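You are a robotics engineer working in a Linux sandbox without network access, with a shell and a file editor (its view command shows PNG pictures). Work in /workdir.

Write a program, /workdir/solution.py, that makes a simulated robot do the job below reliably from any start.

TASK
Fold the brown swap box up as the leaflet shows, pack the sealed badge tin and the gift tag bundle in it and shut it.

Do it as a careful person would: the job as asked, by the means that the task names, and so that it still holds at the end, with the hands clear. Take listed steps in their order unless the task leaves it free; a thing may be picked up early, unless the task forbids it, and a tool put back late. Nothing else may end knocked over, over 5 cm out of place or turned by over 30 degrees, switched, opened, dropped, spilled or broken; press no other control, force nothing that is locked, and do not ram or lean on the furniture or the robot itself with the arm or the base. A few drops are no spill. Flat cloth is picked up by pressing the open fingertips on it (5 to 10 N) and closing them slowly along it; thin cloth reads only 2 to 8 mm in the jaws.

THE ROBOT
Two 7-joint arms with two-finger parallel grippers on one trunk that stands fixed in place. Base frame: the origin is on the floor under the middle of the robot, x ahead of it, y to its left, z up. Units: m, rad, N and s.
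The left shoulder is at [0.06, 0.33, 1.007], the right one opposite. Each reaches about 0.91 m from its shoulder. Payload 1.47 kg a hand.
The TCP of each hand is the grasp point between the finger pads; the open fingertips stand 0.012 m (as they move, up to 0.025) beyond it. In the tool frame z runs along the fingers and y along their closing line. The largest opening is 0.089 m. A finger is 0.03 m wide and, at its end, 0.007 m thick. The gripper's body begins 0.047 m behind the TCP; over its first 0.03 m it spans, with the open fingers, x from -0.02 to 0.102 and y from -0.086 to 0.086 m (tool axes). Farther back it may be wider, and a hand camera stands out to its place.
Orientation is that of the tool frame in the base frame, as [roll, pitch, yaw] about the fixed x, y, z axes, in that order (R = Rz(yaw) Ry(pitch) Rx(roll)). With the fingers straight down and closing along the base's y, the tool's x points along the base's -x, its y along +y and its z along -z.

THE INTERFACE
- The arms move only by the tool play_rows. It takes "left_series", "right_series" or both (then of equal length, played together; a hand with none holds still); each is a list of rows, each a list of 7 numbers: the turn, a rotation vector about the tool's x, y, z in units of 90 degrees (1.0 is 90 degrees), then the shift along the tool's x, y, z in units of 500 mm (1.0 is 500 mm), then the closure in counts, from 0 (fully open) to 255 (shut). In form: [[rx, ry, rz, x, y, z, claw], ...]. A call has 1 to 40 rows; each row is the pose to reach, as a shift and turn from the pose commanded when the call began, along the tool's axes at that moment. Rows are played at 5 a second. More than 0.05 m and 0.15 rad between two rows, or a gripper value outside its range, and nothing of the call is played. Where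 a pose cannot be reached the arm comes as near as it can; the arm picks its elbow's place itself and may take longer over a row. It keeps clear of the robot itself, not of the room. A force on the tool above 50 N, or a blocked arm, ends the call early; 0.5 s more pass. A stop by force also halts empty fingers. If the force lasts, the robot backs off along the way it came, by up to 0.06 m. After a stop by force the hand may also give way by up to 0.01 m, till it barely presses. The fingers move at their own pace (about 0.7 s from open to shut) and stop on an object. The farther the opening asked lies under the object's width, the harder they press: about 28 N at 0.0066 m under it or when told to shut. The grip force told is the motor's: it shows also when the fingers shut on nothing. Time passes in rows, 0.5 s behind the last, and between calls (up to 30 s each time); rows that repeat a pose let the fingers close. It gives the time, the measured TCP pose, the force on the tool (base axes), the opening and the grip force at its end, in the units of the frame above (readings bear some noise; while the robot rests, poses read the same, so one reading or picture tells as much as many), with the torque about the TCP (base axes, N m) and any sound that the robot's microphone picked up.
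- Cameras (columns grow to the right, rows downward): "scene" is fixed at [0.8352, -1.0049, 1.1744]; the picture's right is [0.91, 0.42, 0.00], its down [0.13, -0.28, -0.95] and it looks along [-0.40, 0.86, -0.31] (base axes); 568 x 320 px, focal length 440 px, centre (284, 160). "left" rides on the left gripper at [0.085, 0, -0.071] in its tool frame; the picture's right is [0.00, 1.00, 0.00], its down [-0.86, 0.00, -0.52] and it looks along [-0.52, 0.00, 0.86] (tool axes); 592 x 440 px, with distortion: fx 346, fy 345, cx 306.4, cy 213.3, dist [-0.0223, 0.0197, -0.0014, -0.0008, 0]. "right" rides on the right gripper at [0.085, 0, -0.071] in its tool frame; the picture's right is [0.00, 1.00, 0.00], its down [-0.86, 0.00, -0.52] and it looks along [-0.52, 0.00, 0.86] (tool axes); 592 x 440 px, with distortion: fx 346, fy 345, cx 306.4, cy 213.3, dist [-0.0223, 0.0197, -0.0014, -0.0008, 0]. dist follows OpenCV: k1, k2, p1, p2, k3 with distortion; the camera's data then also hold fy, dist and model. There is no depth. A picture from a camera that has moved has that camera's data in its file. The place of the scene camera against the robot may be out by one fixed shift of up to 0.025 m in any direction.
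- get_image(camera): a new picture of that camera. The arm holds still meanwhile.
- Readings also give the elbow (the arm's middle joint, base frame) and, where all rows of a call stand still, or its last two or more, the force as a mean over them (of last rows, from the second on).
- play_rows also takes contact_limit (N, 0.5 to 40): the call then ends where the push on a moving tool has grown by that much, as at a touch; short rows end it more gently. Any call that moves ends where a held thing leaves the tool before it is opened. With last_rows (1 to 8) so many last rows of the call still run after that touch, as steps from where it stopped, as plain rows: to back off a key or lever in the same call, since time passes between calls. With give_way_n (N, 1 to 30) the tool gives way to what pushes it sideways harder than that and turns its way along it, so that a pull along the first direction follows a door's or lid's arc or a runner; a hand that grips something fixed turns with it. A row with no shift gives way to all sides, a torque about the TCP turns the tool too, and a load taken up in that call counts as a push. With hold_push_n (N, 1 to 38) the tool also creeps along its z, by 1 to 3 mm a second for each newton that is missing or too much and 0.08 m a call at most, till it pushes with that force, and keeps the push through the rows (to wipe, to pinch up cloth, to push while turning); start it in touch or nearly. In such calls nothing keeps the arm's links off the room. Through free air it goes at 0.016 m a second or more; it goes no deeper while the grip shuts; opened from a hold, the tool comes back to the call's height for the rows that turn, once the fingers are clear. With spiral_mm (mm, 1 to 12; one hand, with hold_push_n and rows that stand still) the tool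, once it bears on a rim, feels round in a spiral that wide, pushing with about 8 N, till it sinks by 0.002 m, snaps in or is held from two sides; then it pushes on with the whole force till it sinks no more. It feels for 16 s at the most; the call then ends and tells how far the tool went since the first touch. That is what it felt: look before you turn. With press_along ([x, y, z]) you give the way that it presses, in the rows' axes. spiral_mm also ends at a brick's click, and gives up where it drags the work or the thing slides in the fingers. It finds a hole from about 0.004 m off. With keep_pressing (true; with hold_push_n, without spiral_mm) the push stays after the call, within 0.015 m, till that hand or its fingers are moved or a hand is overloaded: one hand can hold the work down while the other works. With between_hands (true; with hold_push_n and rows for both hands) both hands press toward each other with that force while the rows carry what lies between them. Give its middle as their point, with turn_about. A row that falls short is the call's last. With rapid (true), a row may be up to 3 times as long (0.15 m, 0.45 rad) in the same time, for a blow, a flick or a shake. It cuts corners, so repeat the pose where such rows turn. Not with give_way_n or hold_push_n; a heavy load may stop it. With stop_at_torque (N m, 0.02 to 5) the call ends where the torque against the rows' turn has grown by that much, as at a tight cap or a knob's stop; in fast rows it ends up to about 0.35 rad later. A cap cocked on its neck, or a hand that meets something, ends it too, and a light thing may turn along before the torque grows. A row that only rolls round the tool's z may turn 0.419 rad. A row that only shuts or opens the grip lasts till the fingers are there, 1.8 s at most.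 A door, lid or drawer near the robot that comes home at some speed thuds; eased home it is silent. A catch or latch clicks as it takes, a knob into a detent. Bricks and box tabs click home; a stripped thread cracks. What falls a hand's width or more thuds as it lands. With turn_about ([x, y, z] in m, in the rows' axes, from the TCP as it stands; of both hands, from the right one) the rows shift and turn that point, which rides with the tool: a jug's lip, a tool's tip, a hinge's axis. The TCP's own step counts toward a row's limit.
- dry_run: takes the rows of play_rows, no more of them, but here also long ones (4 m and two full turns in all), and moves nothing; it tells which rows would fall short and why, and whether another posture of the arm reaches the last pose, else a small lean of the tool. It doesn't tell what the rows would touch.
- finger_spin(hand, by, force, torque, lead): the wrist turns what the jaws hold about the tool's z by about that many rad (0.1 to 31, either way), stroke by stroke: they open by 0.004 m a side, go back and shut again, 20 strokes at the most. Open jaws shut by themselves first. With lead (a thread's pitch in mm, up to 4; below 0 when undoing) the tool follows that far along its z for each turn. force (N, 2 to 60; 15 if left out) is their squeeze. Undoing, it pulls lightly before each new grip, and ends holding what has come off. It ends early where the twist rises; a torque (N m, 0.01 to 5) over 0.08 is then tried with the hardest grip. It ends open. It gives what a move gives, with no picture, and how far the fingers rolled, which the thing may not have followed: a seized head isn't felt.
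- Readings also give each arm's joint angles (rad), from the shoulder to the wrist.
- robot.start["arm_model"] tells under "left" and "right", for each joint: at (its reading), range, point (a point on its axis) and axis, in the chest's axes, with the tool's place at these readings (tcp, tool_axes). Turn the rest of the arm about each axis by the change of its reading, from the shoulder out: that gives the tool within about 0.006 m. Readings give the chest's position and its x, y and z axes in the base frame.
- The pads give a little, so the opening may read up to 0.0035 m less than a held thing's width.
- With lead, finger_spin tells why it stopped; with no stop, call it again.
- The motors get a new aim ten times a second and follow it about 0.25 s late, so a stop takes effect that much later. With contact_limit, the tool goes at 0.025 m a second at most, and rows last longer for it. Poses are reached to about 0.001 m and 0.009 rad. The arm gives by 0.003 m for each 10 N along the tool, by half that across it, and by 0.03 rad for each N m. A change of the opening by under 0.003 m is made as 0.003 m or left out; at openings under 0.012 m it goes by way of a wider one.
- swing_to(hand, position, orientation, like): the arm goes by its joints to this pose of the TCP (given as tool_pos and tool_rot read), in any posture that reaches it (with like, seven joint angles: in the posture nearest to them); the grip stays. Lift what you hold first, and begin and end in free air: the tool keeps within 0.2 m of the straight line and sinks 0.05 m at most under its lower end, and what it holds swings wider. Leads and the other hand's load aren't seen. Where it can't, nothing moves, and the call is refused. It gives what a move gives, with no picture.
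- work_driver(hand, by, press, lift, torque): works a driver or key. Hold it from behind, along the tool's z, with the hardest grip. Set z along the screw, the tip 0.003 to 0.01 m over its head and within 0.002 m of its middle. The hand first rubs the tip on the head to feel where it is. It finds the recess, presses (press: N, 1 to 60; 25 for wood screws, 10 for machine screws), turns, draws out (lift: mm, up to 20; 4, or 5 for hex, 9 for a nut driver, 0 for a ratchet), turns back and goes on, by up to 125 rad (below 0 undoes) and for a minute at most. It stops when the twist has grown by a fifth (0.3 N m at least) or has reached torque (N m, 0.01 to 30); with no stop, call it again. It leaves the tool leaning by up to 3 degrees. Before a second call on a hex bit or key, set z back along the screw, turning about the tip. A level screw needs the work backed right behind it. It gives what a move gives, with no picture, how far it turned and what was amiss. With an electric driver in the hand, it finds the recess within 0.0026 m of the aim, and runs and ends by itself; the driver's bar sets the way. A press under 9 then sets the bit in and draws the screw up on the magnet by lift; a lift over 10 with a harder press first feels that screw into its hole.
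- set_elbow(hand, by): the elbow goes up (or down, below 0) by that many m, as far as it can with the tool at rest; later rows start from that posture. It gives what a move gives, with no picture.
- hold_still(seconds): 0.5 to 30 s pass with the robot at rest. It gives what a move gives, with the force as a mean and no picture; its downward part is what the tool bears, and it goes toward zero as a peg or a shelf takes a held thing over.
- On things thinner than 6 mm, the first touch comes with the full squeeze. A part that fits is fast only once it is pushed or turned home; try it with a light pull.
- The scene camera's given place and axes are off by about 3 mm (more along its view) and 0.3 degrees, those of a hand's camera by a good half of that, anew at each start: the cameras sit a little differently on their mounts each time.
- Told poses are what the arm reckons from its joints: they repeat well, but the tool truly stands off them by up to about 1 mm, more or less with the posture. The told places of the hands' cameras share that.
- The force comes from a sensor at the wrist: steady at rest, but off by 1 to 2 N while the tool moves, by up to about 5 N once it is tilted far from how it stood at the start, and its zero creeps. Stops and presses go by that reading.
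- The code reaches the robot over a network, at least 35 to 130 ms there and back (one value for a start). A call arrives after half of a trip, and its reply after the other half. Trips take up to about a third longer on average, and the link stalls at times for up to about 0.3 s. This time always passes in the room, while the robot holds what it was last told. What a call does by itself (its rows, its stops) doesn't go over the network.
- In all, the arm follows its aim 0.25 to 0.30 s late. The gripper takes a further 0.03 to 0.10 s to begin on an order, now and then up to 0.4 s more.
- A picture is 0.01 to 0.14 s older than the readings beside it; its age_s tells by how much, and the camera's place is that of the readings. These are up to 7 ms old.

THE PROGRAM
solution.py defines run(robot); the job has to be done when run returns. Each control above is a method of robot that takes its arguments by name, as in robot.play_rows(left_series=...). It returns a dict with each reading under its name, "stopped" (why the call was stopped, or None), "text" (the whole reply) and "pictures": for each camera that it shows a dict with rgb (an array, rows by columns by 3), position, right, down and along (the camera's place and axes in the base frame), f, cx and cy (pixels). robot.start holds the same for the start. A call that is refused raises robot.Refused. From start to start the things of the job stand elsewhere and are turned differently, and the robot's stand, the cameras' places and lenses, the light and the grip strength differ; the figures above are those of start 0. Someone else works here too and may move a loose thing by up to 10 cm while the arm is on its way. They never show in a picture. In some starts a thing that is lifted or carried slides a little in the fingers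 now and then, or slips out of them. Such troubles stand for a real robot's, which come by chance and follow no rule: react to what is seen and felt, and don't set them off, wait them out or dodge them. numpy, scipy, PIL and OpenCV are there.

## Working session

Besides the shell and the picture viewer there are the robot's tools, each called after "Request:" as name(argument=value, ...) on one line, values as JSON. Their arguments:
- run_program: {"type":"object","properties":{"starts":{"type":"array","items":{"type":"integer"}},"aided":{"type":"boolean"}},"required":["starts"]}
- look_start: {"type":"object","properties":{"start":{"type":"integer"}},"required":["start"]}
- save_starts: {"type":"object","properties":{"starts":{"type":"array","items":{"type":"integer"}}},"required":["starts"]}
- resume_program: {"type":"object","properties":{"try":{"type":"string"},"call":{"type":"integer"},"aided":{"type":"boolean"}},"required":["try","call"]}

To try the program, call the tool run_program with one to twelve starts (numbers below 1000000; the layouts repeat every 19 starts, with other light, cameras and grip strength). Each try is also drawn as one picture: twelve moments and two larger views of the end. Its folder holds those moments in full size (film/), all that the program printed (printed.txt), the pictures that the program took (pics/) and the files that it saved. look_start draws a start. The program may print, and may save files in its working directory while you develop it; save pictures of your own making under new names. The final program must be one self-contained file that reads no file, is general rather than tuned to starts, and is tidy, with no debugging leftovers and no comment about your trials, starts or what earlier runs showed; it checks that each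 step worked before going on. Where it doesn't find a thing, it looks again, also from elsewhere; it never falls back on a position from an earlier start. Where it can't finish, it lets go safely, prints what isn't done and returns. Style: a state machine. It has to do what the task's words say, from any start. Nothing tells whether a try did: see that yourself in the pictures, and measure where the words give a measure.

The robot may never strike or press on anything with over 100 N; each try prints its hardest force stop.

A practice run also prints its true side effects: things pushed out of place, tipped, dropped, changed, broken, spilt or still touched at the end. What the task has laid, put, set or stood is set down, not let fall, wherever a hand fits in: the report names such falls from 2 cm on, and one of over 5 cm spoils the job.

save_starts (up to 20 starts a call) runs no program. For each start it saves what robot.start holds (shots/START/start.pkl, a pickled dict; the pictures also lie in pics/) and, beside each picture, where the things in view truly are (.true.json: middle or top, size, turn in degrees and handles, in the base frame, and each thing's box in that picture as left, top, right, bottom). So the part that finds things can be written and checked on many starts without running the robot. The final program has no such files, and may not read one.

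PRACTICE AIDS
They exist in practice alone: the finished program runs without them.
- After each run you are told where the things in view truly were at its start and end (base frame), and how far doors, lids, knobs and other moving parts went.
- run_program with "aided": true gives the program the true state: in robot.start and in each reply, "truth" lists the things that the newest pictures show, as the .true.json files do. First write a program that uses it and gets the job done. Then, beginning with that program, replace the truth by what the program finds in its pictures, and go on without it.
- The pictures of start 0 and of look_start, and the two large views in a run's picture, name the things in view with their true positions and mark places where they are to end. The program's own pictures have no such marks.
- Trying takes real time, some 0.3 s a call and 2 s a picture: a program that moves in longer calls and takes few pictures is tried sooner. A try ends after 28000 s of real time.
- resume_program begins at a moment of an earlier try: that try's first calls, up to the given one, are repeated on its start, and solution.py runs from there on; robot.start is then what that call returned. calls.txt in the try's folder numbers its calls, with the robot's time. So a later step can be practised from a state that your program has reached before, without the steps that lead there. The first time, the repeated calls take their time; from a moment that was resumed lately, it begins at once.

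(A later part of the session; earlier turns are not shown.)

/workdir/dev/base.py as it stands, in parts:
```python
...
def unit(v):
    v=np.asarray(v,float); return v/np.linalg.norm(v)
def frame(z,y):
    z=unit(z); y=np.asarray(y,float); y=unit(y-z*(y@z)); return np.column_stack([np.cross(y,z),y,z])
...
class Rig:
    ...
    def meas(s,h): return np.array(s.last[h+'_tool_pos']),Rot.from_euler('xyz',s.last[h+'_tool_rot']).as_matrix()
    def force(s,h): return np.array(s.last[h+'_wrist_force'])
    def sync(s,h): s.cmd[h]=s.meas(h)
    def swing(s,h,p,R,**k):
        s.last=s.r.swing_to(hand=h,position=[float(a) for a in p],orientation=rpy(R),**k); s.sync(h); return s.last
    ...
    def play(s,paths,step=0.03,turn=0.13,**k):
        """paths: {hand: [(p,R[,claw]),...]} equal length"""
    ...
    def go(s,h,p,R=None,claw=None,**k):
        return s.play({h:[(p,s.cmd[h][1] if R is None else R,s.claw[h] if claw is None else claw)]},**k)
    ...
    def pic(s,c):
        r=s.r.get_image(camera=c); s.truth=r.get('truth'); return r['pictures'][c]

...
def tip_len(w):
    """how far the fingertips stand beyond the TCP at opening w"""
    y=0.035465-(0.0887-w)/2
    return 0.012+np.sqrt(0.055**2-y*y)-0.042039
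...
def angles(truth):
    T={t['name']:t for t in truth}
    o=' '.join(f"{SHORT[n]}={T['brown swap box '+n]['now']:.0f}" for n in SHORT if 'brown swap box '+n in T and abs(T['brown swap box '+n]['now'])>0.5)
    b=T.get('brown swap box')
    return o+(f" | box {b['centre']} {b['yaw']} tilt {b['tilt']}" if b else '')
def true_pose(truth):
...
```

```bash
cd /workdir; head -20 runs/004_start10/printed.txt | cut -c1-200; ls runs/004_start10/pics; cat > dev/show.py <<'E'
import sys,glob
from PIL import Image
import numpy as np
# usage: show.py run [cam] [first] [n] [cols] [scale]
def grid(files,cols=3,scale=1.0,crop=None,gain=1.0,out='/workdir/pics/s.png'):
    from PIL import ImageDraw
    ims=[]
    for f in files:
        m=Image.open(f).convert('RGB')
        if crop: m=m.crop(crop)
        if gain!=1: m=Image.fromarray((255*(np.array(m)/255.)**(1/gain)).astype(np.uint8))
        m=m.resize((int(m.width*scale),int(m.height*scale)),Image.LANCZOS)
        ImageDraw.Draw(m).text((3,3),f.split('/')[-1][:-4],fill=(255,255,0)); ims.append(m)
    w=max(m.width for m in ims);h=max(m.height for m in ims); cols=min(cols,len(ims))
    M=Image.new('RGB',(w*cols,h*((len(ims)+cols-1)//cols)))
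    for k,m in enumerate(ims): M.paste(m,((k%cols)*w,(k//cols)*h))
    M.save(out)
if __name__=='__main__':
    import argparse
    a=argparse.ArgumentParser(); a.add_argument('run'); a.add_argument('-c',default=''); a.add_argument('-s',default=':'); a.add_argument('-n',type=int,default=3); a.add_argument('-z',type=float,default=1); a.add_argument('-k',default=None); a.add_argument('-g',type=float,default=1.0); a.add_argument('-f',action='store_true'); a.add_argument('-i',default=None)
    a=a.parse_args()
    d=sorted(glob.glob(f'/workdir/runs/{a.run}*'))[-1]
    fs=sorted(glob.glob(d+('/film/*.png' if a.f else f'/pics/*{a.c}.png')))
    if a.i: fs=[f for i in a.i.split(',') for f in fs if int(f.split('/')[-1].split('_')[0])==int(i)]
    else: fs=fs[slice(*[int(x) if x else None for x in a.s.split(':')])]
    print([f.split('/')[-1] for f in fs])
    grid(fs,a.n,a.z,tuple(map(int,a.k.split(','))) if a.k else None,a.g)
E
python3 dev/show.py 004 -s 4: -n 3 -g 1.5
```

```text
  !! stopped in row 7 (right hand): the force on the tool changed by as much as was asked; the commanded pose now lies on the row's line, as far along as the tool got []
hold [ 10.9 -45.9   9.8] F [0.4 0.5 0.4] w 0.0  | box [0.554, 0.015, 0.737] -22.0 tilt 0
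hold [ 10.9 -45.9   9.7] F [-0.1 -0.   2.3] w 0.0  | box [0.554, 0.015, 0.737] -22.0 tilt 0
  !! stopped in row 10 (left hand): the force on the tool changed by as much as was asked; the commanded pose now lies on the row's line, as far along as the tool got []
table [-1.352e+02  3.980e+01  1.000e-01] F [-0.3 -0.1  0.6] w 0.0  | box [0.554, 0.015, 0.737] -22.0 tilt 0
table [-1.352e+02  3.980e+01  1.000e-01] F [-0.1 -0.   0.3] w 0.0  | box [0.554, 0.015, 0.737] -22.0 tilt 0
up [-1.351e+02  3.980e+01  1.000e-01] F [-0.2  0.   0.3] w 0.0  | box [0.554, 0.015, 0.737] -22.0 tilt 0
up [-1.351e+02  3.980e+01  1.000e-01] F [-0.2  0.   0.3] w 0.0  | box [0.554, 0.015, 0.737] -22.0 tilt 0
up [-135.3   39.5    1.2] F [-0.3 -0.1  0.2] w 0.0  | box [0.554, 0.015, 0.737] -22.0 tilt 0
up [-135.3   39.5    1. ] F [-0.3  0.1  0.2] w 0.0  | box [0.554, 0.015, 0.737] -22.0 tilt 0
in [-132.9   40.     1.5] F [-0.2  0.   0.3] w 0.0  | box [0.554, 0.015, 0.737] -22.0 tilt 0
in [-131.9   40.3    1. ] F [-0.3 -0.   0.3] w 0.0  | box [0.554, 0.015, 0.737] -22.0 tilt 0
in [-130.8   39.9    1.1] F [-0.3  0.1  0.3] w 0.0  | box [0.554, 0.015, 0.737] -22.0 tilt 0
in [-129.5   39.5    1.2] F [-0.4  0.1  0. ] w 0.0  | box [0.554, 0.015, 0.737] -22.0 tilt 0
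in [-128.5   40.     0.9] F [-0.3 -0.1  0. ] w 0.0  | box [0.554, 0.015, 0.737] -22.0 tilt 0
in [-128.6   40.     0.9] F [-0.3 -0.1  0. ] w 0.0  | box [0.554, 0.015, 0.737] -22.0 tilt 0
in [-127.1   39.7    1.1] F [-0.2  0.   0. ] w 0.0  | box [0.554, 0.015, 0.737] -22.0 tilt 0
in [-127.2   39.8    1. ] F [-0.2 -0.1  0. ] w 0.0  | box [0.554, 0.015, 0.737] -22.0 tilt 0
in [-126.1   40.1    1.1] F [-0.3  0.1 -0.1] w 0.0  | box [0.554, 0.015, 0.737] -22.0 tilt 0
in [-126.2   40.     1. ] F [-0.1 -0.   0. ] w 0.0  | box [0.554, 0.015, 0.737] -22.0 tilt 0
000_left.json
000_left.png
000_right.json
000_right.png
000_scene.json
000_scene.png
001_scene.json
001_scene.png
042_left.json
042_left.png
043_scene.json
043_scene.png
054_scene.json
054_scene.png
055_left.json
055_left.png
056_right.json
056_right.png
['042_left.png', '043_scene.png', '054_scene.png', '055_left.png', '056_right.png']
```

View /workdir/pics/s.png

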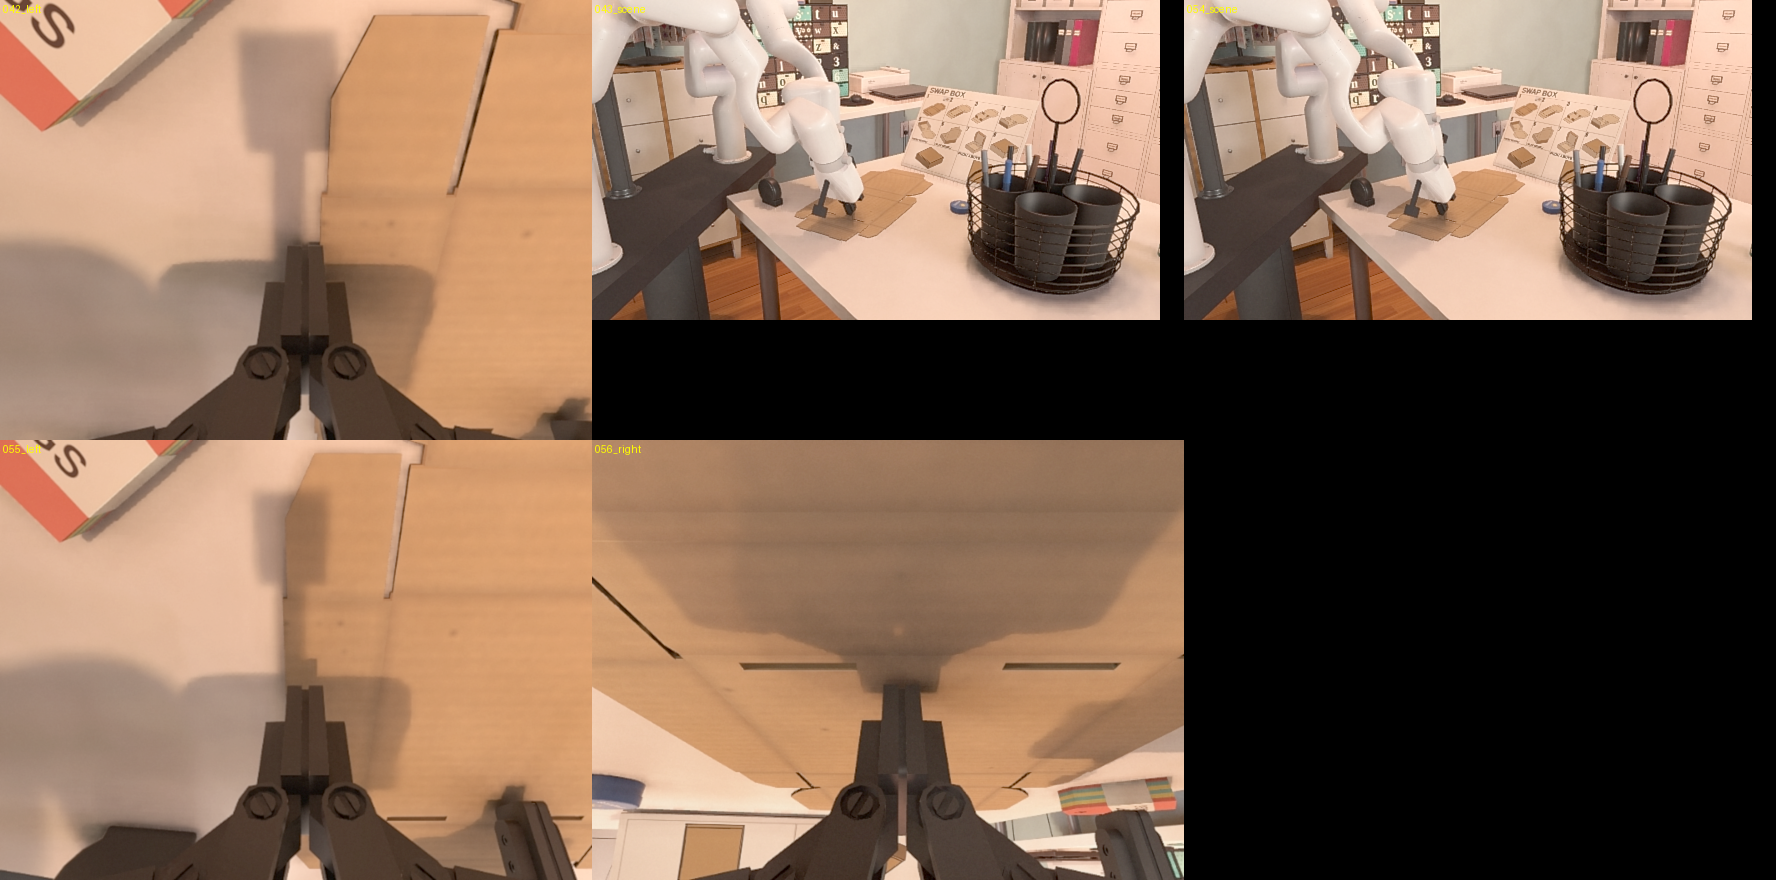

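```bash
cd /workdir/dev
cat > e4.py <<'E'
def run(robot):
    g=Rig(robot)
    o,B=true_pose(robot.start['truth'])
    W=lambda x,y,z: o+B@np.array([x,y,z])/1000
    ex,ey=B[:,0],B[:,1]
    def padpos(h='left'):
        p,R=g.meas(h); w=g.last[h+'_width']; s=np.sign(R[:,1]@ex)
        return B.T@(p+R[:,2]*tip_len(w)-s*R[:,1]*w/2-o)*1000
    def st(tag,h='left'):
        print(tag,np.round(padpos(h),1).tolist(),'F',np.round(B.T@g.force(h),1).tolist(),'Fr',np.round(B.T@g.force('right'),1).tolist(),angles(g.last['truth']))
    g.pic('scene')
    zr=unit(-Z+ey*0.6); Rr=frame(zr,ey)
    if Rr[:,0]@ex<0: Rr=frame(zr,-ey)
    pr=W(10,-50,3)-zr*tip_len(0)
    g.go('left',g.cmd['left'][0]+[0,0.1,0])
    g.swing('right',pr+Z*0.1,Rr); g.go('right',pr+Z*0.012,Rr,claw=255)
    g.go('right',pr-Z*0.005,step=0.002,contact_limit=3); st('hold','right')
    g.go('right',g.cmd['right'][0]-Z*0.003); st('hold','right')
    w=0.0887
    def pose(x,y,z,phi):
        f=np.radians(phi); yy=ex*np.cos(f)+Z*np.sin(f); zz=ex*np.sin(f)-Z*np.cos(f)
        R=frame(zz,yy)
        if R[:,0]@ey<0: R=frame(zz,-yy)
        return W(x,y,z)+yy*w/2-zz*tip_len(w),R
    g.swing('left',*pose(-128,45,120,10))
    for phi in (10,20,30,45):
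        g.go('left',*pose(-128,45,12,phi))
        g.go('left',*pose(-128,45,-5,phi),step=0.002,contact_limit=2); st(f'table{phi}')
        z0=padpos()[2]
    for phi in (10,):
        g.go('left',*pose(-128,45,12,phi))
        g.go('left',*pose(-128,45,-5,phi),step=0.002,contact_limit=2); st(f'table{phi}')
        z0=padpos()[2]
        for x in np.arange(-123,-112,1.0):
            g.go('left',*pose(x,45,z0,phi)); st('in')
            if abs(g.force('left')@ex)>4: break
        g.pic('left')
        for th in range(4,50,4):
            t=np.radians(th)
            g.go('left',*pose(x+43.5*(1-np.cos(t)),45,z0+43.5*np.sin(t),phi)); st(f'arc{th}')
    g.pic('scene'); st('pic');g.pic('left');g.pic('right')
E
cat base.py e4.py > ../solution.py
```

```text
(no output)
```

Request:
run_program(starts=[10], aided=true)

```text
start 10: the program ran to its end; ended at 52 s after 44 calls; force stops 0; side effects: swap box is still touched; picture: runs/005_start10/film.png
truly, at the start (base frame, m): brown swap box middle [0.553, 0.015, 0.736], turned -22.0 degrees; sealed badge tin middle [0.817, 0.031, 0.743], turned -119.0 degrees; brown swap box inside top [0.554, 0.016, 0.738], turned -22.0 degrees; gift tag bundle middle [0.451, 0.208, 0.743], turned -78.0 degrees; brown swap box left lid wing middle [0.544, 0.228, 0.736], turned to 0.0 degrees (shut 90.0, open 0.0); brown swap box left back ear middle [0.499, 0.142, 0.736], turned to 0.0 degrees (shut 90.0, open 0.0); brown swap box inner wall middle [0.498, -0.122, 0.736], turned to 0.0 degrees (shut 90.0, open 0.0); brown swap box wall top middle [0.507, -0.099, 0.736], turned to 0.0 degrees (shut 90.0, open 0.0); brown swap box front wall middle [0.517, -0.076, 0.736], turned to -0.0 degrees (shut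 90.0, open 0.0); brown swap box lid middle [0.625, 0.192, 0.736], turned to 0.0 degrees (shut 90.0, open 0.0); brown swap box lid flap middle [0.658, 0.274, 0.736], turned to 0.0 degrees (shut 90.0, open 0.0); brown swap box left front ear middle [0.425, -0.042, 0.736], turned to -0.0 degrees (shut 90.0, open 0.0); brown swap box back wall middle [0.59, 0.106, 0.736], turned to -0.0 degrees (shut 90.0, open 0.0); brown swap box right front ear middle [0.607, -0.115, 0.736], turned to -0.0 degrees (shut 90.0, open 0.0); brown swap box left side middle [0.462, 0.051, 0.736], turned to 0.0 degrees (shut 90.0, open 0.0); tape measure case middle [0.319, 0.007, 0.771], turned -30.0 degrees
truly, at the end (base frame, m): brown swap box middle [0.56, 0.014, 0.737], turned -22.0 degrees; sealed badge tin middle [0.817, 0.031, 0.743], turned -119.0 degrees; brown swap box inside top [0.56, 0.015, 0.738], turned -22.0 degrees; gift tag bundle middle [0.451, 0.208, 0.743], turned -78.0 degrees; brown swap box front wall middle [0.522, -0.077, 0.737], turned to 0.0 degrees (shut 90.0, open 0.0); brown swap box wall top middle [0.513, -0.1, 0.737], turned to -0.0 degrees (shut 90.0, open 0.0); brown swap box left side middle [0.469, 0.051, 0.737], turned to 0.0 degrees (shut 90.0, open 0.0); brown swap box left back ear middle [0.506, 0.141, 0.737], turned to 0.0 degrees (shut 90.0, open 0.0); brown swap box inner wall middle [0.504, -0.123, 0.737], turned to -0.0 degrees (shut 90.0, open 0.0); brown swap box back wall middle [0.597, 0.105, 0.737], turned to -0.0 degrees (shut 90.0, open 0.0); brown swap box right front ear middle [0.612, -0.116, 0.737], turned to 0.0 degrees (shut 90.0, open 0.0); brown swap box left front ear middle [0.431, -0.042, 0.737], turned to 0.0 degrees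 (shut 90.0, open 0.0); brown swap box right side middle [0.651, -0.023, 0.737], turned to 0.0 degrees (shut 90.0, open 0.0); brown swap box left lid wing middle [0.551, 0.227, 0.736], turned to 0.0 degrees (shut 90.0, open 0.0); brown swap box lid middle [0.632, 0.191, 0.736], turned to 0.0 degrees (shut 90.0, open 0.0); brown swap box right back ear middle [0.687, 0.067, 0.737], turned to 0.0 degrees (shut 90.0, open 0.0)
truly, parts that move: brown swap box left lid wing turns from 90 (shut) to 0 (open) degrees: 0 at the start, 0 to 0 on the way, 0 at the end; brown swap box left back ear turns from 90 (shut) to 0 (open) degrees: 0 at the start, 0 to 0 on the way, 0 at the end; brown swap box inner wall turns from 90 (shut) to 0 (open) degrees: 0 at the start, 0 to 0 on the way, -0 at the end; brown swap box wall top turns from 90 (shut) to 0 (open) degrees: 0 at the start, 0 to 0 on the way, -0 at the end; brown swap box front wall turns from 90 (shut) to 0 (open) degrees: -0 at the start, -0 to -0 on the way, 0 at the end; brown swap box lid turns from 90 (shut) to 0 (open) degrees: 0 at the start, 0 to 0 on the way, 0 at the end; brown swap box lid flap turns from 90 (shut) to 0 (open) degrees: 0 at the start, 0 to 0 on the way, 0 at the end; brown swap box left front ear turns from 90 (shut) to 0 (open) degrees: -0 at the start, -0 to -0 on the way, 0 at the end
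, 0.1] Fr [-0.4, 0.2, 0.2]  | box [0.555, 0.016, 0.737] -22.0 tilt 0
in [-121.9, 44.5, 1.0] F [-0.1, 0.2, 0.1] Fr [-0.4, 0.3, 0.3]  | box [0.555, 0.016, 0.737] -22.0 tilt 0
in [-121.0, 45.1, 1.0] F [-0.2, 0.1, 0.0] Fr [-0.3, 0.3, 0.3]  | box [0.555, 0.016, 0.737] -22.0 tilt 0
in [-119.8, 44.6, 1.0] F [-0.2, -0.1, 0.0] Fr [-0.5, 0.4, 0.3]  | box [0.555, 0.016, 0.737] -22.0 tilt 0
in [-119.0, 45.4, 0.9] F [-0.4, 0.1, 0.1] Fr [-0.5, 0.1, 0.2]  | box [0.555, 0.016, 0.737] -22.0 tilt 0
in [-117.6, 44.9, 0.9] F [-0.6, -0.0, 0.5] Fr [-0.2, 0.2, 0.2]  | box [0.555, 0.015, 0.737] -22.0 tilt 0
in [-116.1, 44.3, 1.0] F [-0.2, 0.3, 0.2] Fr [-0.4, 0.3, 0.3]  | box [0.557, 0.015, 0.737] -22.0 tilt 0
in [-115.5, 45.0, 1.1] F [-0.5, 0.2, 0.0] Fr [-0.4, 0.2, 0.5]  | box [0.557, 0.015, 0.737] -22.0 tilt 0
in [-115.3, 45.0, 1.0] F [-1.7, 0.5, 1.3] Fr [-0.3, 0.1, 0.1]  | box [0.557, 0.014, 0.737] -22.0 tilt 0
in [-113.5, 44.7, 1.0] F [-0.5, 0.1, 0.2] Fr [-0.4, 0.2, 0.4]  | box [0.559, 0.014, 0.737] -22.0 tilt 0
in [-113.2, 44.8, 1.0] F [-0.3, 0.1, 0.1] Fr [-0.4, 0.0, 0.4]  | box [0.559, 0.014, 0.737] -22.0 tilt 0
arc4 [-112.2, 44.7, 3.4] F [-0.0, 0.1, -0.2] Fr [-0.8, 0.0, 0.5]  | box [0.56, 0.014, 0.737] -22.0 tilt 0
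arc8 [-112.3, 45.0, 6.4] F [-0.2, 0.0, 0.0] Fr [-0.6, 0.2, 0.4]  | box [0.56, 0.014, 0.737] -22.0 tilt 0
arc12 [-111.3, 45.2, 9.6] F [-0.2, -0.1, -0.1] Fr [-0.6, 0.2, 0.3]  | box [0.56, 0.014, 0.737] -22.0 tilt 0
arc16 [-111.4, 44.9, 12.6] F [-0.3, -0.0, 0.0] Fr [-0.6, 0.3, 0.2]  | box [0.56, 0.014, 0.737] -22.0 tilt 0
arc20 [-109.6, 44.2, 15.8] F [0.0, 0.0, 0.0] Fr [-0.6, 0.3, 0.2]  | box [0.56, 0.014, 0.737] -22.0 tilt 0
arc24 [-108.7, 44.8, 17.9] F [0.0, -0.1, 0.0] Fr [-0.5, 0.4, 0.2]  | box [0.56, 0.014, 0.737] -22.0 tilt 0
arc28 [-107.3, 44.5, 21.2] F [-0.1, -0.1, -0.2] Fr [-0.4, 0.3, 0.2]  | box [0.56, 0.014, 0.737] -22.0 tilt 0
arc32 [-105.5, 44.5, 24.3] F [0.1, 0.1, 0.0] Fr [-0.5, 0.1, 0.3]  | box [0.56, 0.014, 0.737] -22.0 tilt 0
arc36 [-104.0, 44.6, 26.2] F [0.0, 0.0, 0.2] Fr [-0.4, 0.3, 0.2]  | box [0.56, 0.014, 0.737] -22.0 tilt 0
arc40 [-102.0, 45.1, 28.4] F [-0.1, -0.1, 0.2] Fr [-0.3, 0.3, 0.1]  | box [0.56, 0.014, 0.737] -22.0 tilt 0
arc44 [-100.3, 45.0, 30.4] F [0.1, 0.1, 0.0] Fr [-0.3, 0.3, 0.2]  | box [0.56, 0.014, 0.737] -22.0 tilt 0
arc48 [-98.5, 45.0, 32.7] F [-0.1, -0.0, -0.2] Fr [-0.4, 0.3, 0.2]  | box [0.56, 0.014, 0.737] -22.0 tilt 0
pic [-98.5, 45.0, 32.7] F [-0.1, -0.0, -0.2] Fr [-0.4, 0.3, 0.2]  | box [0.56, 0.014, 0.737] -22.0 tilt 0
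```

```bash
cd /workdir; head -18 runs/005_start10/printed.txt | cut -c1-200; python3 dev/show.py 005 -s 4: -n 2 -g 1.5
```

```text
  !! stopped in row 8 (right hand): the force on the tool changed by as much as was asked; the commanded pose now lies on the row's line, as far along as the tool got []
hold [10.7, -49.1, 5.4] F [-0.2, 0.5, 0.8] Fr [-0.2, 0.5, 0.8]  | box [0.554, 0.015, 0.737] -22.0 tilt 0
hold [10.8, -49.0, 5.0] F [-1.4, -1.0, 4.9] Fr [-1.4, -1.0, 4.9]  | box [0.554, 0.015, 0.736] -22.0 tilt 0
  !! stopped in row 8 (left hand): the force on the tool changed by as much as was asked; the commanded pose now lies on the row's line, as far along as the tool got []
table10 [-127.8, 45.1, 1.1] F [-0.0, 0.1, 0.2] Fr [-0.2, 0.3, 1.1]  | box [0.554, 0.015, 0.736] -22.0 tilt 0
  !! stopped in row 7 (left hand): the force on the tool changed by as much as was asked; the commanded pose now lies on the row's line, as far along as the tool got []
table20 [-128.3, 44.8, 1.9] F [0.5, 0.1, 1.1] Fr [-0.0, 0.5, 0.4]  | box [0.554, 0.015, 0.737] -22.0 tilt 0
  !! stopped in row 7 (left hand): the force on the tool changed by as much as was asked; the commanded pose now lies on the row's line, as far along as the tool got []
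table30 [-127.9, 45.5, 2.9] F [0.6, -0.2, 1.1] Fr [-0.2, 0.1, 0.1]  | box [0.554, 0.015, 0.737] -22.0 tilt 0
  !! stopped in row 6 (left hand): the force on the tool changed by as much as was asked; the commanded pose now lies on the row's line, as far along as the tool got []
table45 [-128.3, 45.0, 4.1] F [-0.1, 0.3, 0.4] Fr [-0.5, 0.1, 0.2]  | box [0.554, 0.016, 0.737] -22.0 tilt 0
  !! stopped in row 8 (left hand): the force on the tool changed by as much as was asked; the commanded pose now lies on the row's line, as far along as the tool got []
table10 [-128.3, 44.7, 1.0] F [-0.0, 0.3, 0.6] Fr [-0.4, 0.0, 0.3]  | box [0.555, 0.016, 0.737] -22.0 tilt 0
in [-123.4, 45.0, 0.8] F [-0.3, 0.1, 0.1] Fr [-0.4, 0.2, 0.2]  | box [0.555, 0.016, 0.737] -22.0 tilt 0
in [-121.9, 44.5, 1.0] F [-0.1, 0.2, 0.1] Fr [-0.4, 0.3, 0.3]  | box [0.555, 0.016, 0.737] -22.0 tilt 0
in [-121.0, 45.1, 1.0] F [-0.2, 0.1, 0.0] Fr [-0.3, 0.3, 0.3]  | box [0.555, 0.016, 0.737] -22.0 tilt 0
in [-119.8, 44.6, 1.0] F [-0.2, -0.1, 0.0] Fr [-0.5, 0.4, 0.3]  | box [0.555, 0.016, 0.737] -22.0 tilt 0
in [-119.0, 45.4, 0.9] F [-0.4, 0.1, 0.1] Fr [-0.5, 0.1, 0.2]  | box [0.555, 0.016, 0.737] -22.0 tilt 0
['035_left.png', '050_scene.png', '051_left.png', '052_right.png']
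```

View /workdir/pics/s.png

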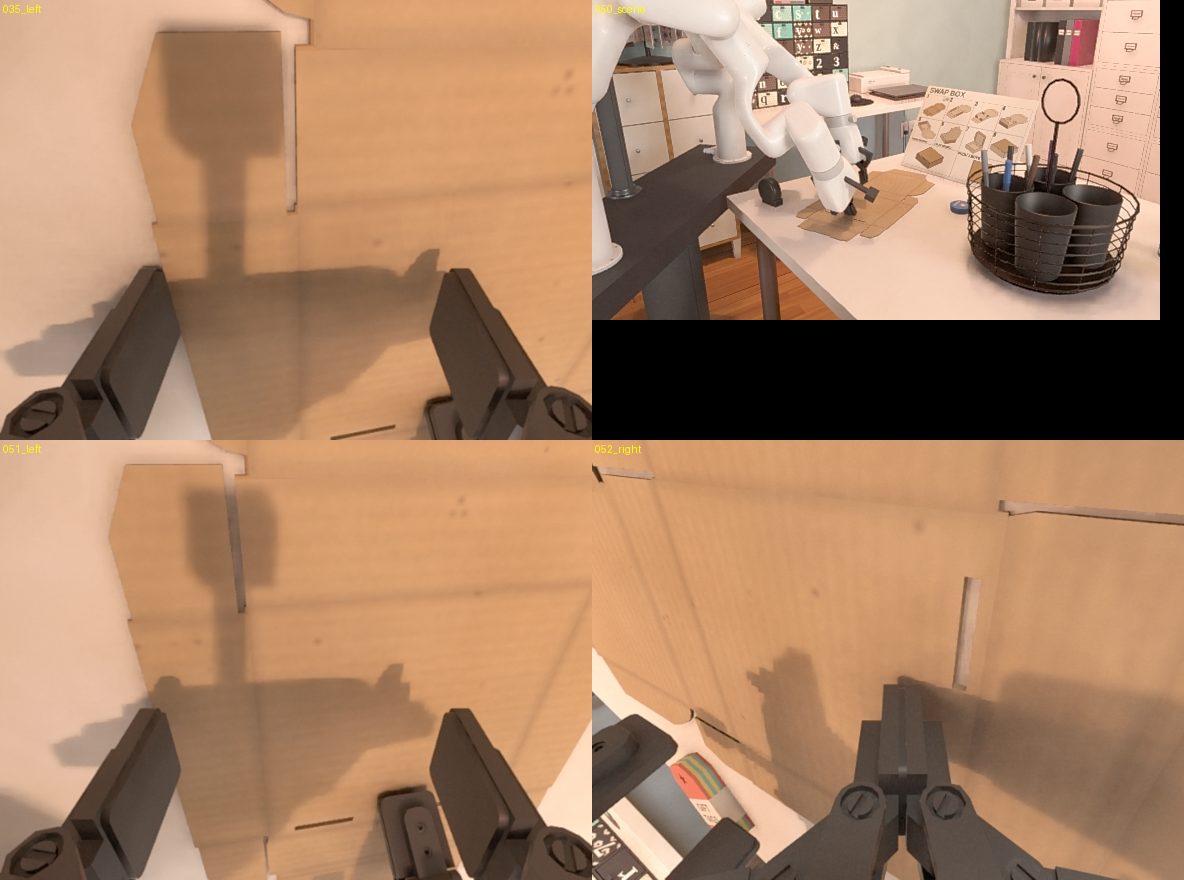

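```bash
cd /workdir/dev && cat >> base.py <<'E'
def press(g,h,n,rows=8,d=None,**k):
    p,R=g.cmd[h]; d=-Z if d is None else d
    g.play({h:[(p,R)]*rows},hold_push_n=n,keep_pressing=True,press_along=[float(a) for a in R.T@d],**k); g.sync(h)
    return g.last
E
python3 - <<'E'
s=open('e4.py').read()
s=s.replace("g.go('right',g.cmd['right'][0]-Z*0.003); st('hold','right')","print(press(g,'right',12)['text'][-600:]); st('hold','right')")
a=s.index("    for phi in (10,20,30,45):"); b=s.index("    for phi in (10,):")
s=s[:a]+s[b:]
s=s.replace("for phi in (10,):","for phi in (4,):").replace("np.arange(-123,-112,1.0)","np.arange(-121,-112,1.0)").replace(">4: break",">5: break").replace("range(4,50,4)","range(3,40,3)")
open('e4.py','w').write(s)
E
cat base.py e4.py > ../solution.py
```

```text
(no output)
```

Request:
run_program(starts=[10], aided=true)

```text
start 10: the program ran to its end; ended at 40 s after 34 calls; force stops 0; side effects: swap box is still touched; picture: runs/006_start10/film.png
truly, at the start (base frame, m): brown swap box middle [0.553, 0.015, 0.736], turned -22.0 degrees; sealed badge tin middle [0.817, 0.031, 0.743], turned -119.0 degrees; brown swap box inside top [0.554, 0.016, 0.738], turned -22.0 degrees; gift tag bundle middle [0.451, 0.208, 0.743], turned -78.0 degrees; brown swap box left lid wing middle [0.544, 0.228, 0.736], turned to 0.0 degrees (shut 90.0, open 0.0); brown swap box left back ear middle [0.499, 0.142, 0.736], turned to 0.0 degrees (shut 90.0, open 0.0); brown swap box inner wall middle [0.498, -0.122, 0.736], turned to 0.0 degrees (shut 90.0, open 0.0); brown swap box wall top middle [0.507, -0.099, 0.736], turned to 0.0 degrees (shut 90.0, open 0.0); brown swap box front wall middle [0.517, -0.076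, 0.736], turned to -0.0 degrees (shut 90.0, open 0.0); brown swap box lid middle [0.625, 0.192, 0.736], turned to 0.0 degrees (shut 90.0, open 0.0); brown swap box lid flap middle [0.658, 0.274, 0.736], turned to 0.0 degrees (shut 90.0, open 0.0); brown swap box left front ear middle [0.425, -0.042, 0.736], turned to -0.0 degrees (shut 90.0, open 0.0); brown swap box back wall middle [0.59, 0.106, 0.736], turned to -0.0 degrees (shut 90.0, open 0.0); brown swap box right front ear middle [0.607, -0.115, 0.736], turned to -0.0 degrees (shut 90.0, open 0.0); brown swap box left side middle [0.462, 0.051, 0.736], turned to 0.0 degrees (shut 90.0, open 0.0); tape measure case middle [0.319, 0.007, 0.771], turned -30.0 degrees
truly, at the end (base frame, m): brown swap box middle [0.556, 0.015, 0.736], turned -22.0 degrees; sealed badge tin middle [0.817, 0.031, 0.743], turned -119.0 degrees; brown swap box inside top [0.557, 0.017, 0.738], turned -22.0 degrees; gift tag bundle middle [0.451, 0.208, 0.743], turned -78.0 degrees; brown swap box front wall middle [0.519, -0.076, 0.737], turned to 0.0 degrees (shut 90.0, open 0.0); brown swap box wall top middle [0.51, -0.099, 0.737], turned to -0.0 degrees (shut 90.0, open 0.0); brown swap box left side middle [0.466, 0.052, 0.737], turned to 1.0 degrees (shut 90.0, open 0.0); brown swap box left back ear middle [0.503, 0.143, 0.737], turned to 0.0 degrees (shut 90.0, open 0.0); brown swap box inner wall middle [0.5, -0.121, 0.737], turned to -0.0 degrees (shut 90.0, open 0.0); brown swap box back wall middle [0.594, 0.106, 0.736], turned to -0.0 degrees (shut 90.0, open 0.0); brown swap box right front ear middle [0.609, -0.115, 0.737], turned to 0.0 degrees (shut 90.0, open 0.0); brown swap box right side middle [0.647, -0.022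, 0.737], turned to 0.0 degrees (shut 90.0, open 0.0); brown swap box left front ear middle [0.428, -0.04, 0.737], turned to 0.0 degrees (shut 90.0, open 0.0); brown swap box left lid wing middle [0.548, 0.228, 0.737], turned to 0.0 degrees (shut 90.0, open 0.0); brown swap box lid middle [0.629, 0.192, 0.736], turned to -0.0 degrees (shut 90.0, open 0.0); brown swap box right back ear middle [0.684, 0.068, 0.737], turned to 0.0 degrees (shut 90.0, open 0.0)
truly, parts that move: brown swap box left lid wing turns from 90 (shut) to 0 (open) degrees: 0 at the start, 0 to 0 on the way, 0 at the end; brown swap box left back ear turns from 90 (shut) to 0 (open) degrees: 0 at the start, 0 to 0 on the way, 0 at the end; brown swap box inner wall turns from 90 (shut) to 0 (open) degrees: 0 at the start, 0 to 0 on the way, -0 at the end; brown swap box wall top turns from 90 (shut) to 0 (open) degrees: 0 at the start, 0 to 0 on the way, -0 at the end; brown swap box front wall turns from 90 (shut) to 0 (open) degrees: -0 at the start, -0 to -0 on the way, 0 at the end; brown swap box lid turns from 90 (shut) to 0 (open) degrees: 0 at the start, 0 to 0 on the way, -0 at the end; brown swap box lid flap turns from 90 (shut) to 0 (open) degrees: 0 at the start, 0 to 0 on the way, 0 at the end; brown swap box left front ear turns from 90 (shut) to 0 (open) degrees: -0 at the start, -0 to -0 on the way, 0 at the end
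1.9, 11.9]  | box [0.554, 0.016, 0.736] -22.0 tilt 0
in [-121.9, 45.0, 0.2] F [-1.2, -0.0, 1.9] Fr [-2.7, -1.7, 12.0]  | box [0.554, 0.016, 0.736] -22.0 tilt 0
in [-120.4, 44.6, 0.3] F [0.0, 0.0, 2.1] Fr [-2.4, -1.7, 11.8]  | box [0.554, 0.016, 0.736] -22.0 tilt 0
in [-120.5, 44.6, 0.3] F [-1.7, -0.5, 3.2] Fr [-2.5, -1.6, 11.7]  | box [0.554, 0.016, 0.736] -22.0 tilt 0
in [-118.8, 45.0, 0.2] F [-2.3, -0.1, 3.5] Fr [-2.6, -1.8, 12.0]  | box [0.554, 0.016, 0.736] -22.0 tilt 0
in [-118.8, 45.0, 0.2] F [-2.2, -0.0, 3.5] Fr [-2.3, -1.7, 11.8]  | box [0.554, 0.016, 0.736] -22.0 tilt 0
in [-118.3, 44.7, 0.3] F [-3.7, 0.3, 3.9] Fr [-2.3, -1.6, 11.7]  | box [0.555, 0.015, 0.736] -22.0 tilt 0
in [-118.5, 44.7, 0.5] F [-4.6, 0.3, 4.8] Fr [-2.3, -1.6, 11.7]  | box [0.555, 0.015, 0.736] -22.0 tilt 0
in [-118.1, 44.9, 0.7] F [-6.0, 0.9, 5.3] Fr [-1.5, -1.3, 11.4]  | box [0.555, 0.015, 0.736] -22.0 tilt 0
arc3 [-116.6, 45.6, 0.8] F [-3.2, 0.4, -0.3] Fr [-1.1, -1.1, 11.3]  | box [0.556, 0.015, 0.736] -22.0 tilt 0
arc6 [-116.6, 45.7, 2.2] F [-2.6, 0.6, -0.8] Fr [-0.7, -1.4, 11.3] LS=2 | box [0.556, 0.015, 0.736] -22.0 tilt 0
arc9 [-113.5, 44.2, 6.0] F [-0.4, -0.1, 0.2] Fr [-0.8, -2.0, 11.0] LS=1 | box [0.556, 0.015, 0.736] -22.0 tilt 0
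arc12 [-114.3, 45.1, 8.5] F [-0.2, -0.3, -0.1] Fr [-0.8, -1.8, 11.0] LS=1 | box [0.556, 0.015, 0.736] -22.0 tilt 0
arc15 [-113.4, 45.4, 10.7] F [-0.3, -0.0, -0.3] Fr [-0.8, -1.8, 11.0] LS=1 | box [0.556, 0.015, 0.736] -22.0 tilt 0
arc18 [-112.1, 45.1, 12.9] F [-0.2, -0.1, -0.2] Fr [-0.8, -1.8, 11.1] LS=1 | box [0.556, 0.015, 0.736] -22.0 tilt 0
arc21 [-112.1, 44.9, 15.3] F [-0.2, 0.0, 0.0] Fr [-0.8, -1.8, 11.1] LS=1 | box [0.556, 0.015, 0.736] -22.0 tilt 0
arc24 [-111.6, 45.0, 17.0] F [-0.5, 0.2, -0.5] Fr [-0.6, -1.4, 10.8] LS=1 | box [0.556, 0.015, 0.736] -22.0 tilt 0
arc27 [-110.6, 45.0, 18.6] F [-0.3, -0.1, 0.0] Fr [-0.7, -1.7, 10.9] LS=1 | box [0.556, 0.015, 0.736] -22.0 tilt 0
arc30 [-109.2, 44.6, 21.0] F [-0.1, -0.0, 0.1] Fr [-0.7, -1.6, 11.0] LS=1 | box [0.556, 0.015, 0.736] -22.0 tilt 0
arc33 [-107.5, 45.3, 23.3] F [0.1, 0.1, 0.1] Fr [-0.8, -1.7, 11.2] LS=1 | box [0.556, 0.015, 0.736] -22.0 tilt 0
arc36 [-106.1, 45.3, 24.7] F [-0.1, -0.0, -0.1] Fr [-0.7, -1.7, 11.0] LS=1 | box [0.556, 0.015, 0.736] -22.0 tilt 0
arc39 [-105.7, 45.3, 27.0] F [0.0, 0.0, -0.2] Fr [-0.7, -1.7, 11.0] LS=1 | box [0.556, 0.015, 0.736] -22.0 tilt 0
pic [-105.7, 45.3, 27.0] F [0.0, 0.0, -0.2] Fr [-0.7, -1.7, 11.0] LS=1 | box [0.556, 0.015, 0.736] -22.0 tilt 0
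```

```bash
cd /workdir; head -22 runs/006_start10/printed.txt | cut -c1-250
```

```text
  !! stopped in row 8 (right hand): the force on the tool changed by as much as was asked; the commanded pose now lies on the row's line, as far along as the tool got []
hold [10.7, -49.1, 5.4] F [-0.2, 0.5, 0.8] Fr [-0.2, 0.5, 0.8]  | box [0.554, 0.015, 0.737] -22.0 tilt 0
8, -2.632]
left_elbow: [0.07, 0.5261, 1.2309]
right_tool_pos: [0.5407, -0.0461, 0.7599]
right_tool_rot: [-2.592, -0.005, -0.377]
right_wrist_force: [-3.5, -1.6, 12.0]
right_mean force: [-3.02, -1.42, 10.4]
right_still pressing with: 12
right_ft_torque: [-0.04, 0.09, 0.02]
right_width: 0.0
right_gripper_force: 22.2
right_joint angles: [0.721, 0.518, -0.229, 2.093, 1.414, 0.433, -0.372]
right_elbow: [0.21, -0.2141, 1.236]
right joints allow a turn about the tool's z of: [3.316, -4.538]
chest position: [-0.0003, 0.0001, 1.007]
chest axes: [[1.0, 0.0, 0.0003], [0.0, 1.0, 0.0], [-0.0003, 0.0, 1.0]]
hold [11.1, -48.6, 4.2] F [-2.7, -2.8, 12.0] Fr [-2.7, -2.8, 12.0]  | box [0.554, 0.015, 0.736] -22.0 tilt 0
  !! stopped in row 9 (left hand): the force on the tool changed by as much as was asked; the commanded pose now lies on the row's line, as far along as the tool got []
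table4 [-127.0, 44.4, 0.4] F [0.1, -0.1, 0.0] Fr [-2.6, -1.9, 11.9]  | box [0.554, 0.016, 0.736] -22.0 tilt 0
in [-121.9, 45.0, 0.2] F [-1.2, -0.0, 1.9] Fr [-2.7, -1.7, 12.0]  | box [0.554, 0.016, 0.736] -22.0 tilt 0
in [-120.4, 44.6, 0.3] F [0.0, 0.0, 2.1] Fr [-2.4, -1.7, 11.8]  | box [0.554, 0.016, 0.736] -22.0 tilt 0
```

```bash
cd /workdir/dev && python3 - <<'E'
s=open('e4.py').read()
s=s.replace("W(10,-50,3)","W(10,-35,3)").replace("print(press(g,'right',12)['text'][-600:])","press(g,'right',22,rows=10)")
a=s.index("    for phi in (4,):")
s=s[:a]+'''    phi=4
    g.go('left',*pose(-128,35,12,phi))
    g.go('left',*pose(-128,35,-5,phi),step=0.002,contact_limit=2); st(f'table{phi}')
    z0=padpos()[2]
    g.go('left',*pose(-121,35,z0+0.3,phi)); st('near')
    R=g.cmd['left'][1]
    def lift(dz,n,f,dx=0):
        p=g.cmd['left'][0]
        g.play({'left':[(p+(Z*dz+ex*dx)*(k+1)/n,R) for k in range(n)]},hold_push_n=f,press_along=[float(a) for a in R.T@ex]); g.sync('left')
    lift(0,10,6); st('push')
    for k in range(10):
        lift(0.002,4,6); st('lift')
    g.pic('left')
    for k in range(6):
        lift(0.003,4,3); st('lift')
    g.pic('scene'); st('pic');g.pic('left');g.pic('right')
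'''
open('e4.py','w').write(s)
E
cat base.py e4.py > ../solution.py
```

```text
(no output)
```

Request:
run_program(starts=[10], aided=true)

```text
start 10: the program ran to its end; ended at 48 s after 31 calls; force stops 0; side effects: swap box is still touched; picture: runs/007_start10/film.png
truly, at the start (base frame, m): brown swap box middle [0.553, 0.015, 0.736], turned -22.0 degrees; sealed badge tin middle [0.817, 0.031, 0.743], turned -119.0 degrees; brown swap box inside top [0.554, 0.016, 0.738], turned -22.0 degrees; gift tag bundle middle [0.451, 0.208, 0.743], turned -78.0 degrees; brown swap box left lid wing middle [0.544, 0.228, 0.736], turned to 0.0 degrees (shut 90.0, open 0.0); brown swap box left back ear middle [0.499, 0.142, 0.736], turned to 0.0 degrees (shut 90.0, open 0.0); brown swap box inner wall middle [0.498, -0.122, 0.736], turned to 0.0 degrees (shut 90.0, open 0.0); brown swap box wall top middle [0.507, -0.099, 0.736], turned to 0.0 degrees (shut 90.0, open 0.0); brown swap box front wall middle [0.517, -0.076, 0.736], turned to -0.0 degrees (shut 90.0, open 0.0); brown swap box lid middle [0.625, 0.192, 0.736], turned to 0.0 degrees (shut 90.0, open 0.0); brown swap box lid flap middle [0.658, 0.274, 0.736], turned to 0.0 degrees (shut 90.0, open 0.0); brown swap box left front ear middle [0.425, -0.042, 0.736], turned to -0.0 degrees (shut 90.0, open 0.0); brown swap box back wall middle [0.59, 0.106, 0.736], turned to -0.0 degrees (shut 90.0, open 0.0); brown swap box right front ear middle [0.607, -0.115, 0.736], turned to -0.0 degrees (shut 90.0, open 0.0); brown swap box left side middle [0.462, 0.051, 0.736], turned to 0.0 degrees (shut 90.0, open 0.0); tape measure case middle [0.319, 0.007, 0.771], turned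 -30.0 degrees
truly, at the end (base frame, m): brown swap box middle [0.558, 0.016, 0.736], turned -22.0 degrees; sealed badge tin middle [0.817, 0.031, 0.743], turned -119.0 degrees; brown swap box inside top [0.559, 0.018, 0.738], turned -22.0 degrees; gift tag bundle middle [0.451, 0.208, 0.743], turned -78.0 degrees; brown swap box front wall middle [0.521, -0.075, 0.737], turned to 0.0 degrees (shut 90.0, open 0.0); brown swap box wall top middle [0.512, -0.098, 0.737], turned to -0.0 degrees (shut 90.0, open 0.0); brown swap box back wall middle [0.596, 0.107, 0.736], turned to 0.0 degrees (shut 90.0, open 0.0); brown swap box right side middle [0.649, -0.021, 0.737], turned to 0.0 degrees (shut 90.0, open 0.0); brown swap box inner wall middle [0.502, -0.12, 0.737], turned to -0.0 degrees (shut 90.0, open 0.0); brown swap box right front ear middle [0.611, -0.114, 0.737], turned to 0.0 degrees (shut 90.0, open 0.0); brown swap box left side middle [0.467, 0.054, 0.736], turned to 0.0 degrees (shut 90.0, open 0.0); brown swap box left front ear middle [0.43, -0.039, 0.737], turned to 0.0 degrees (shut 90.0, open 0.0); brown swap box left back ear middle [0.505, 0.144, 0.737], turned to 0.0 degrees (shut 90.0, open 0.0); brown swap box right back ear middle [0.686, 0.069, 0.737], turned to 0.0 degrees (shut 90.0, open 0.0); brown swap box lid middle [0.631, 0.193, 0.736], turned to -0.0 degrees (shut 90.0, open 0.0); brown swap box left lid wing middle [0.55, 0.229, 0.737], turned to 0.0 degrees (shut 90.0, open 0.0)
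truly, parts that move: brown swap box left lid wing turns from 90 (shut) to 0 (open) degrees: 0 at the start, 0 to 0 on the way, 0 at the end; brown swap box left back ear turns from 90 (shut) to 0 (open) degrees: 0 at the start, 0 to 0 on the way, 0 at the end; brown swap box inner wall turns from 90 (shut) to 0 (open) degrees: 0 at the start, 0 to 0 on the way, -0 at the end; brown swap box wall top turns from 90 (shut) to 0 (open) degrees: 0 at the start, 0 to 0 on the way, -0 at the end; brown swap box front wall turns from 90 (shut) to 0 (open) degrees: -0 at the start, -0 to -0 on the way, 0 at the end; brown swap box lid turns from 90 (shut) to 0 (open) degrees: 0 at the start, 0 to 0 on the way, -0 at the end; brown swap box lid flap turns from 90 (shut) to 0 (open) degrees: 0 at the start, 0 to 0 on the way, 0 at the end; brown swap box left front ear turns from 90 (shut) to 0 (open) degrees: -0 at the start, -0 to -0 on the way, 0 at the end
 0.737] -22.0 tilt 0
hold [12.0, -33.9, 3.8] F [-5.5, -6.9, 22.1] Fr [-5.5, -6.9, 22.1]  | box [0.555, 0.016, 0.736] -22.0 tilt 0
  !! stopped in row 8 (left hand): the force on the tool changed by as much as was asked; the commanded pose now lies on the row's line, as far along as the tool got []
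table4 [-127.7, 36.6, 0.8] F [0.0, 0.0, 0.3] Fr [-4.7, -6.0, 21.3]  | box [0.555, 0.016, 0.736] -22.0 tilt 0
near [-121.1, 34.6, 0.5] F [-0.1, -0.0, 0.1] Fr [-4.6, -5.7, 21.2]  | box [0.555, 0.016, 0.736] -22.0 tilt 0
push [-116.3, 35.4, 0.3] F [-5.2, 1.1, 2.5] Fr [-3.3, -5.3, 22.0]  | box [0.557, 0.016, 0.736] -22.0 tilt 0
lift [-115.8, 35.8, 0.8] F [-5.2, 2.2, -0.4] Fr [-2.9, -4.8, 21.8] LS=1 | box [0.557, 0.016, 0.736] -22.0 tilt 0
lift [-115.4, 35.9, 1.9] F [-5.0, 2.3, -0.6] Fr [-2.4, -4.6, 21.6] LS=2 | box [0.557, 0.016, 0.736] -22.0 tilt 0
lift [-115.2, 35.9, 4.2] F [-4.7, 2.2, -1.2] Fr [-2.3, -4.4, 21.4] LS=5 | box [0.558, 0.016, 0.736] -22.0 tilt 0
lift [-114.5, 36.1, 5.8] F [-5.6, 1.2, -1.6] Fr [-1.8, -3.8, 21.1] LS=7 | box [0.558, 0.016, 0.736] -22.0 tilt 0
lift [-114.1, 36.3, 7.1] F [-5.6, 1.8, -2.0] Fr [-1.5, -3.8, 21.2] LS=8 | box [0.558, 0.016, 0.736] -22.0 tilt 0
lift [-107.0, 33.9, 12.3] F [-0.2, 0.0, -0.2] Fr [-1.7, -4.0, 21.5]  | box [0.558, 0.016, 0.736] -22.0 tilt 0
lift [-97.9, 34.7, 15.3] F [-0.3, -0.2, -0.3] Fr [-1.5, -3.7, 21.3]  | box [0.558, 0.016, 0.736] -22.0 tilt 0
lift [-87.3, 34.7, 16.3] F [-0.1, -0.0, 0.1] Fr [-1.3, -3.5, 20.9]  | box [0.558, 0.016, 0.736] -22.0 tilt 0
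lift [-77.7, 33.9, 18.6] F [-0.1, -0.2, -0.1] Fr [-1.1, -3.2, 20.6]  | box [0.558, 0.016, 0.736] -22.0 tilt 0
lift [-68.8, 34.3, 20.9] F [-0.4, -0.1, -0.1] Fr [-1.5, -3.5, 21.0]  | box [0.558, 0.016, 0.736] -22.0 tilt 0
lift [-63.9, 34.2, 23.6] F [-0.2, -0.1, 0.0] Fr [-1.4, -3.6, 20.9]  | box [0.558, 0.016, 0.736] -22.0 tilt 0
lift [-59.4, 34.5, 25.8] F [0.1, 0.0, 0.1] Fr [-1.4, -3.4, 21.0]  | box [0.558, 0.016, 0.736] -22.0 tilt 0
lift [-54.4, 35.2, 29.7] F [-0.1, -0.0, 0.0] Fr [-1.4, -3.4, 21.0]  | box [0.558, 0.016, 0.736] -22.0 tilt 0
lift [-49.4, 34.5, 32.5] F [-0.2, -0.2, 0.1] Fr [-1.5, -3.4, 21.0]  | box [0.558, 0.016, 0.736] -22.0 tilt 0
lift [-44.5, 34.4, 35.8] F [-0.0, -0.2, -0.1] Fr [-1.4, -3.3, 20.8]  | box [0.558, 0.016, 0.736] -22.0 tilt 0
lift [-39.5, 34.6, 38.9] F [-0.2, 0.0, -0.1] Fr [-1.3, -3.4, 20.9]  | box [0.558, 0.016, 0.736] -22.0 tilt 0
pic [-39.5, 34.6, 38.9] F [-0.2, 0.0, -0.1] Fr [-1.3, -3.4, 20.9]  | box [0.558, 0.016, 0.736] -22.0 tilt 0
```

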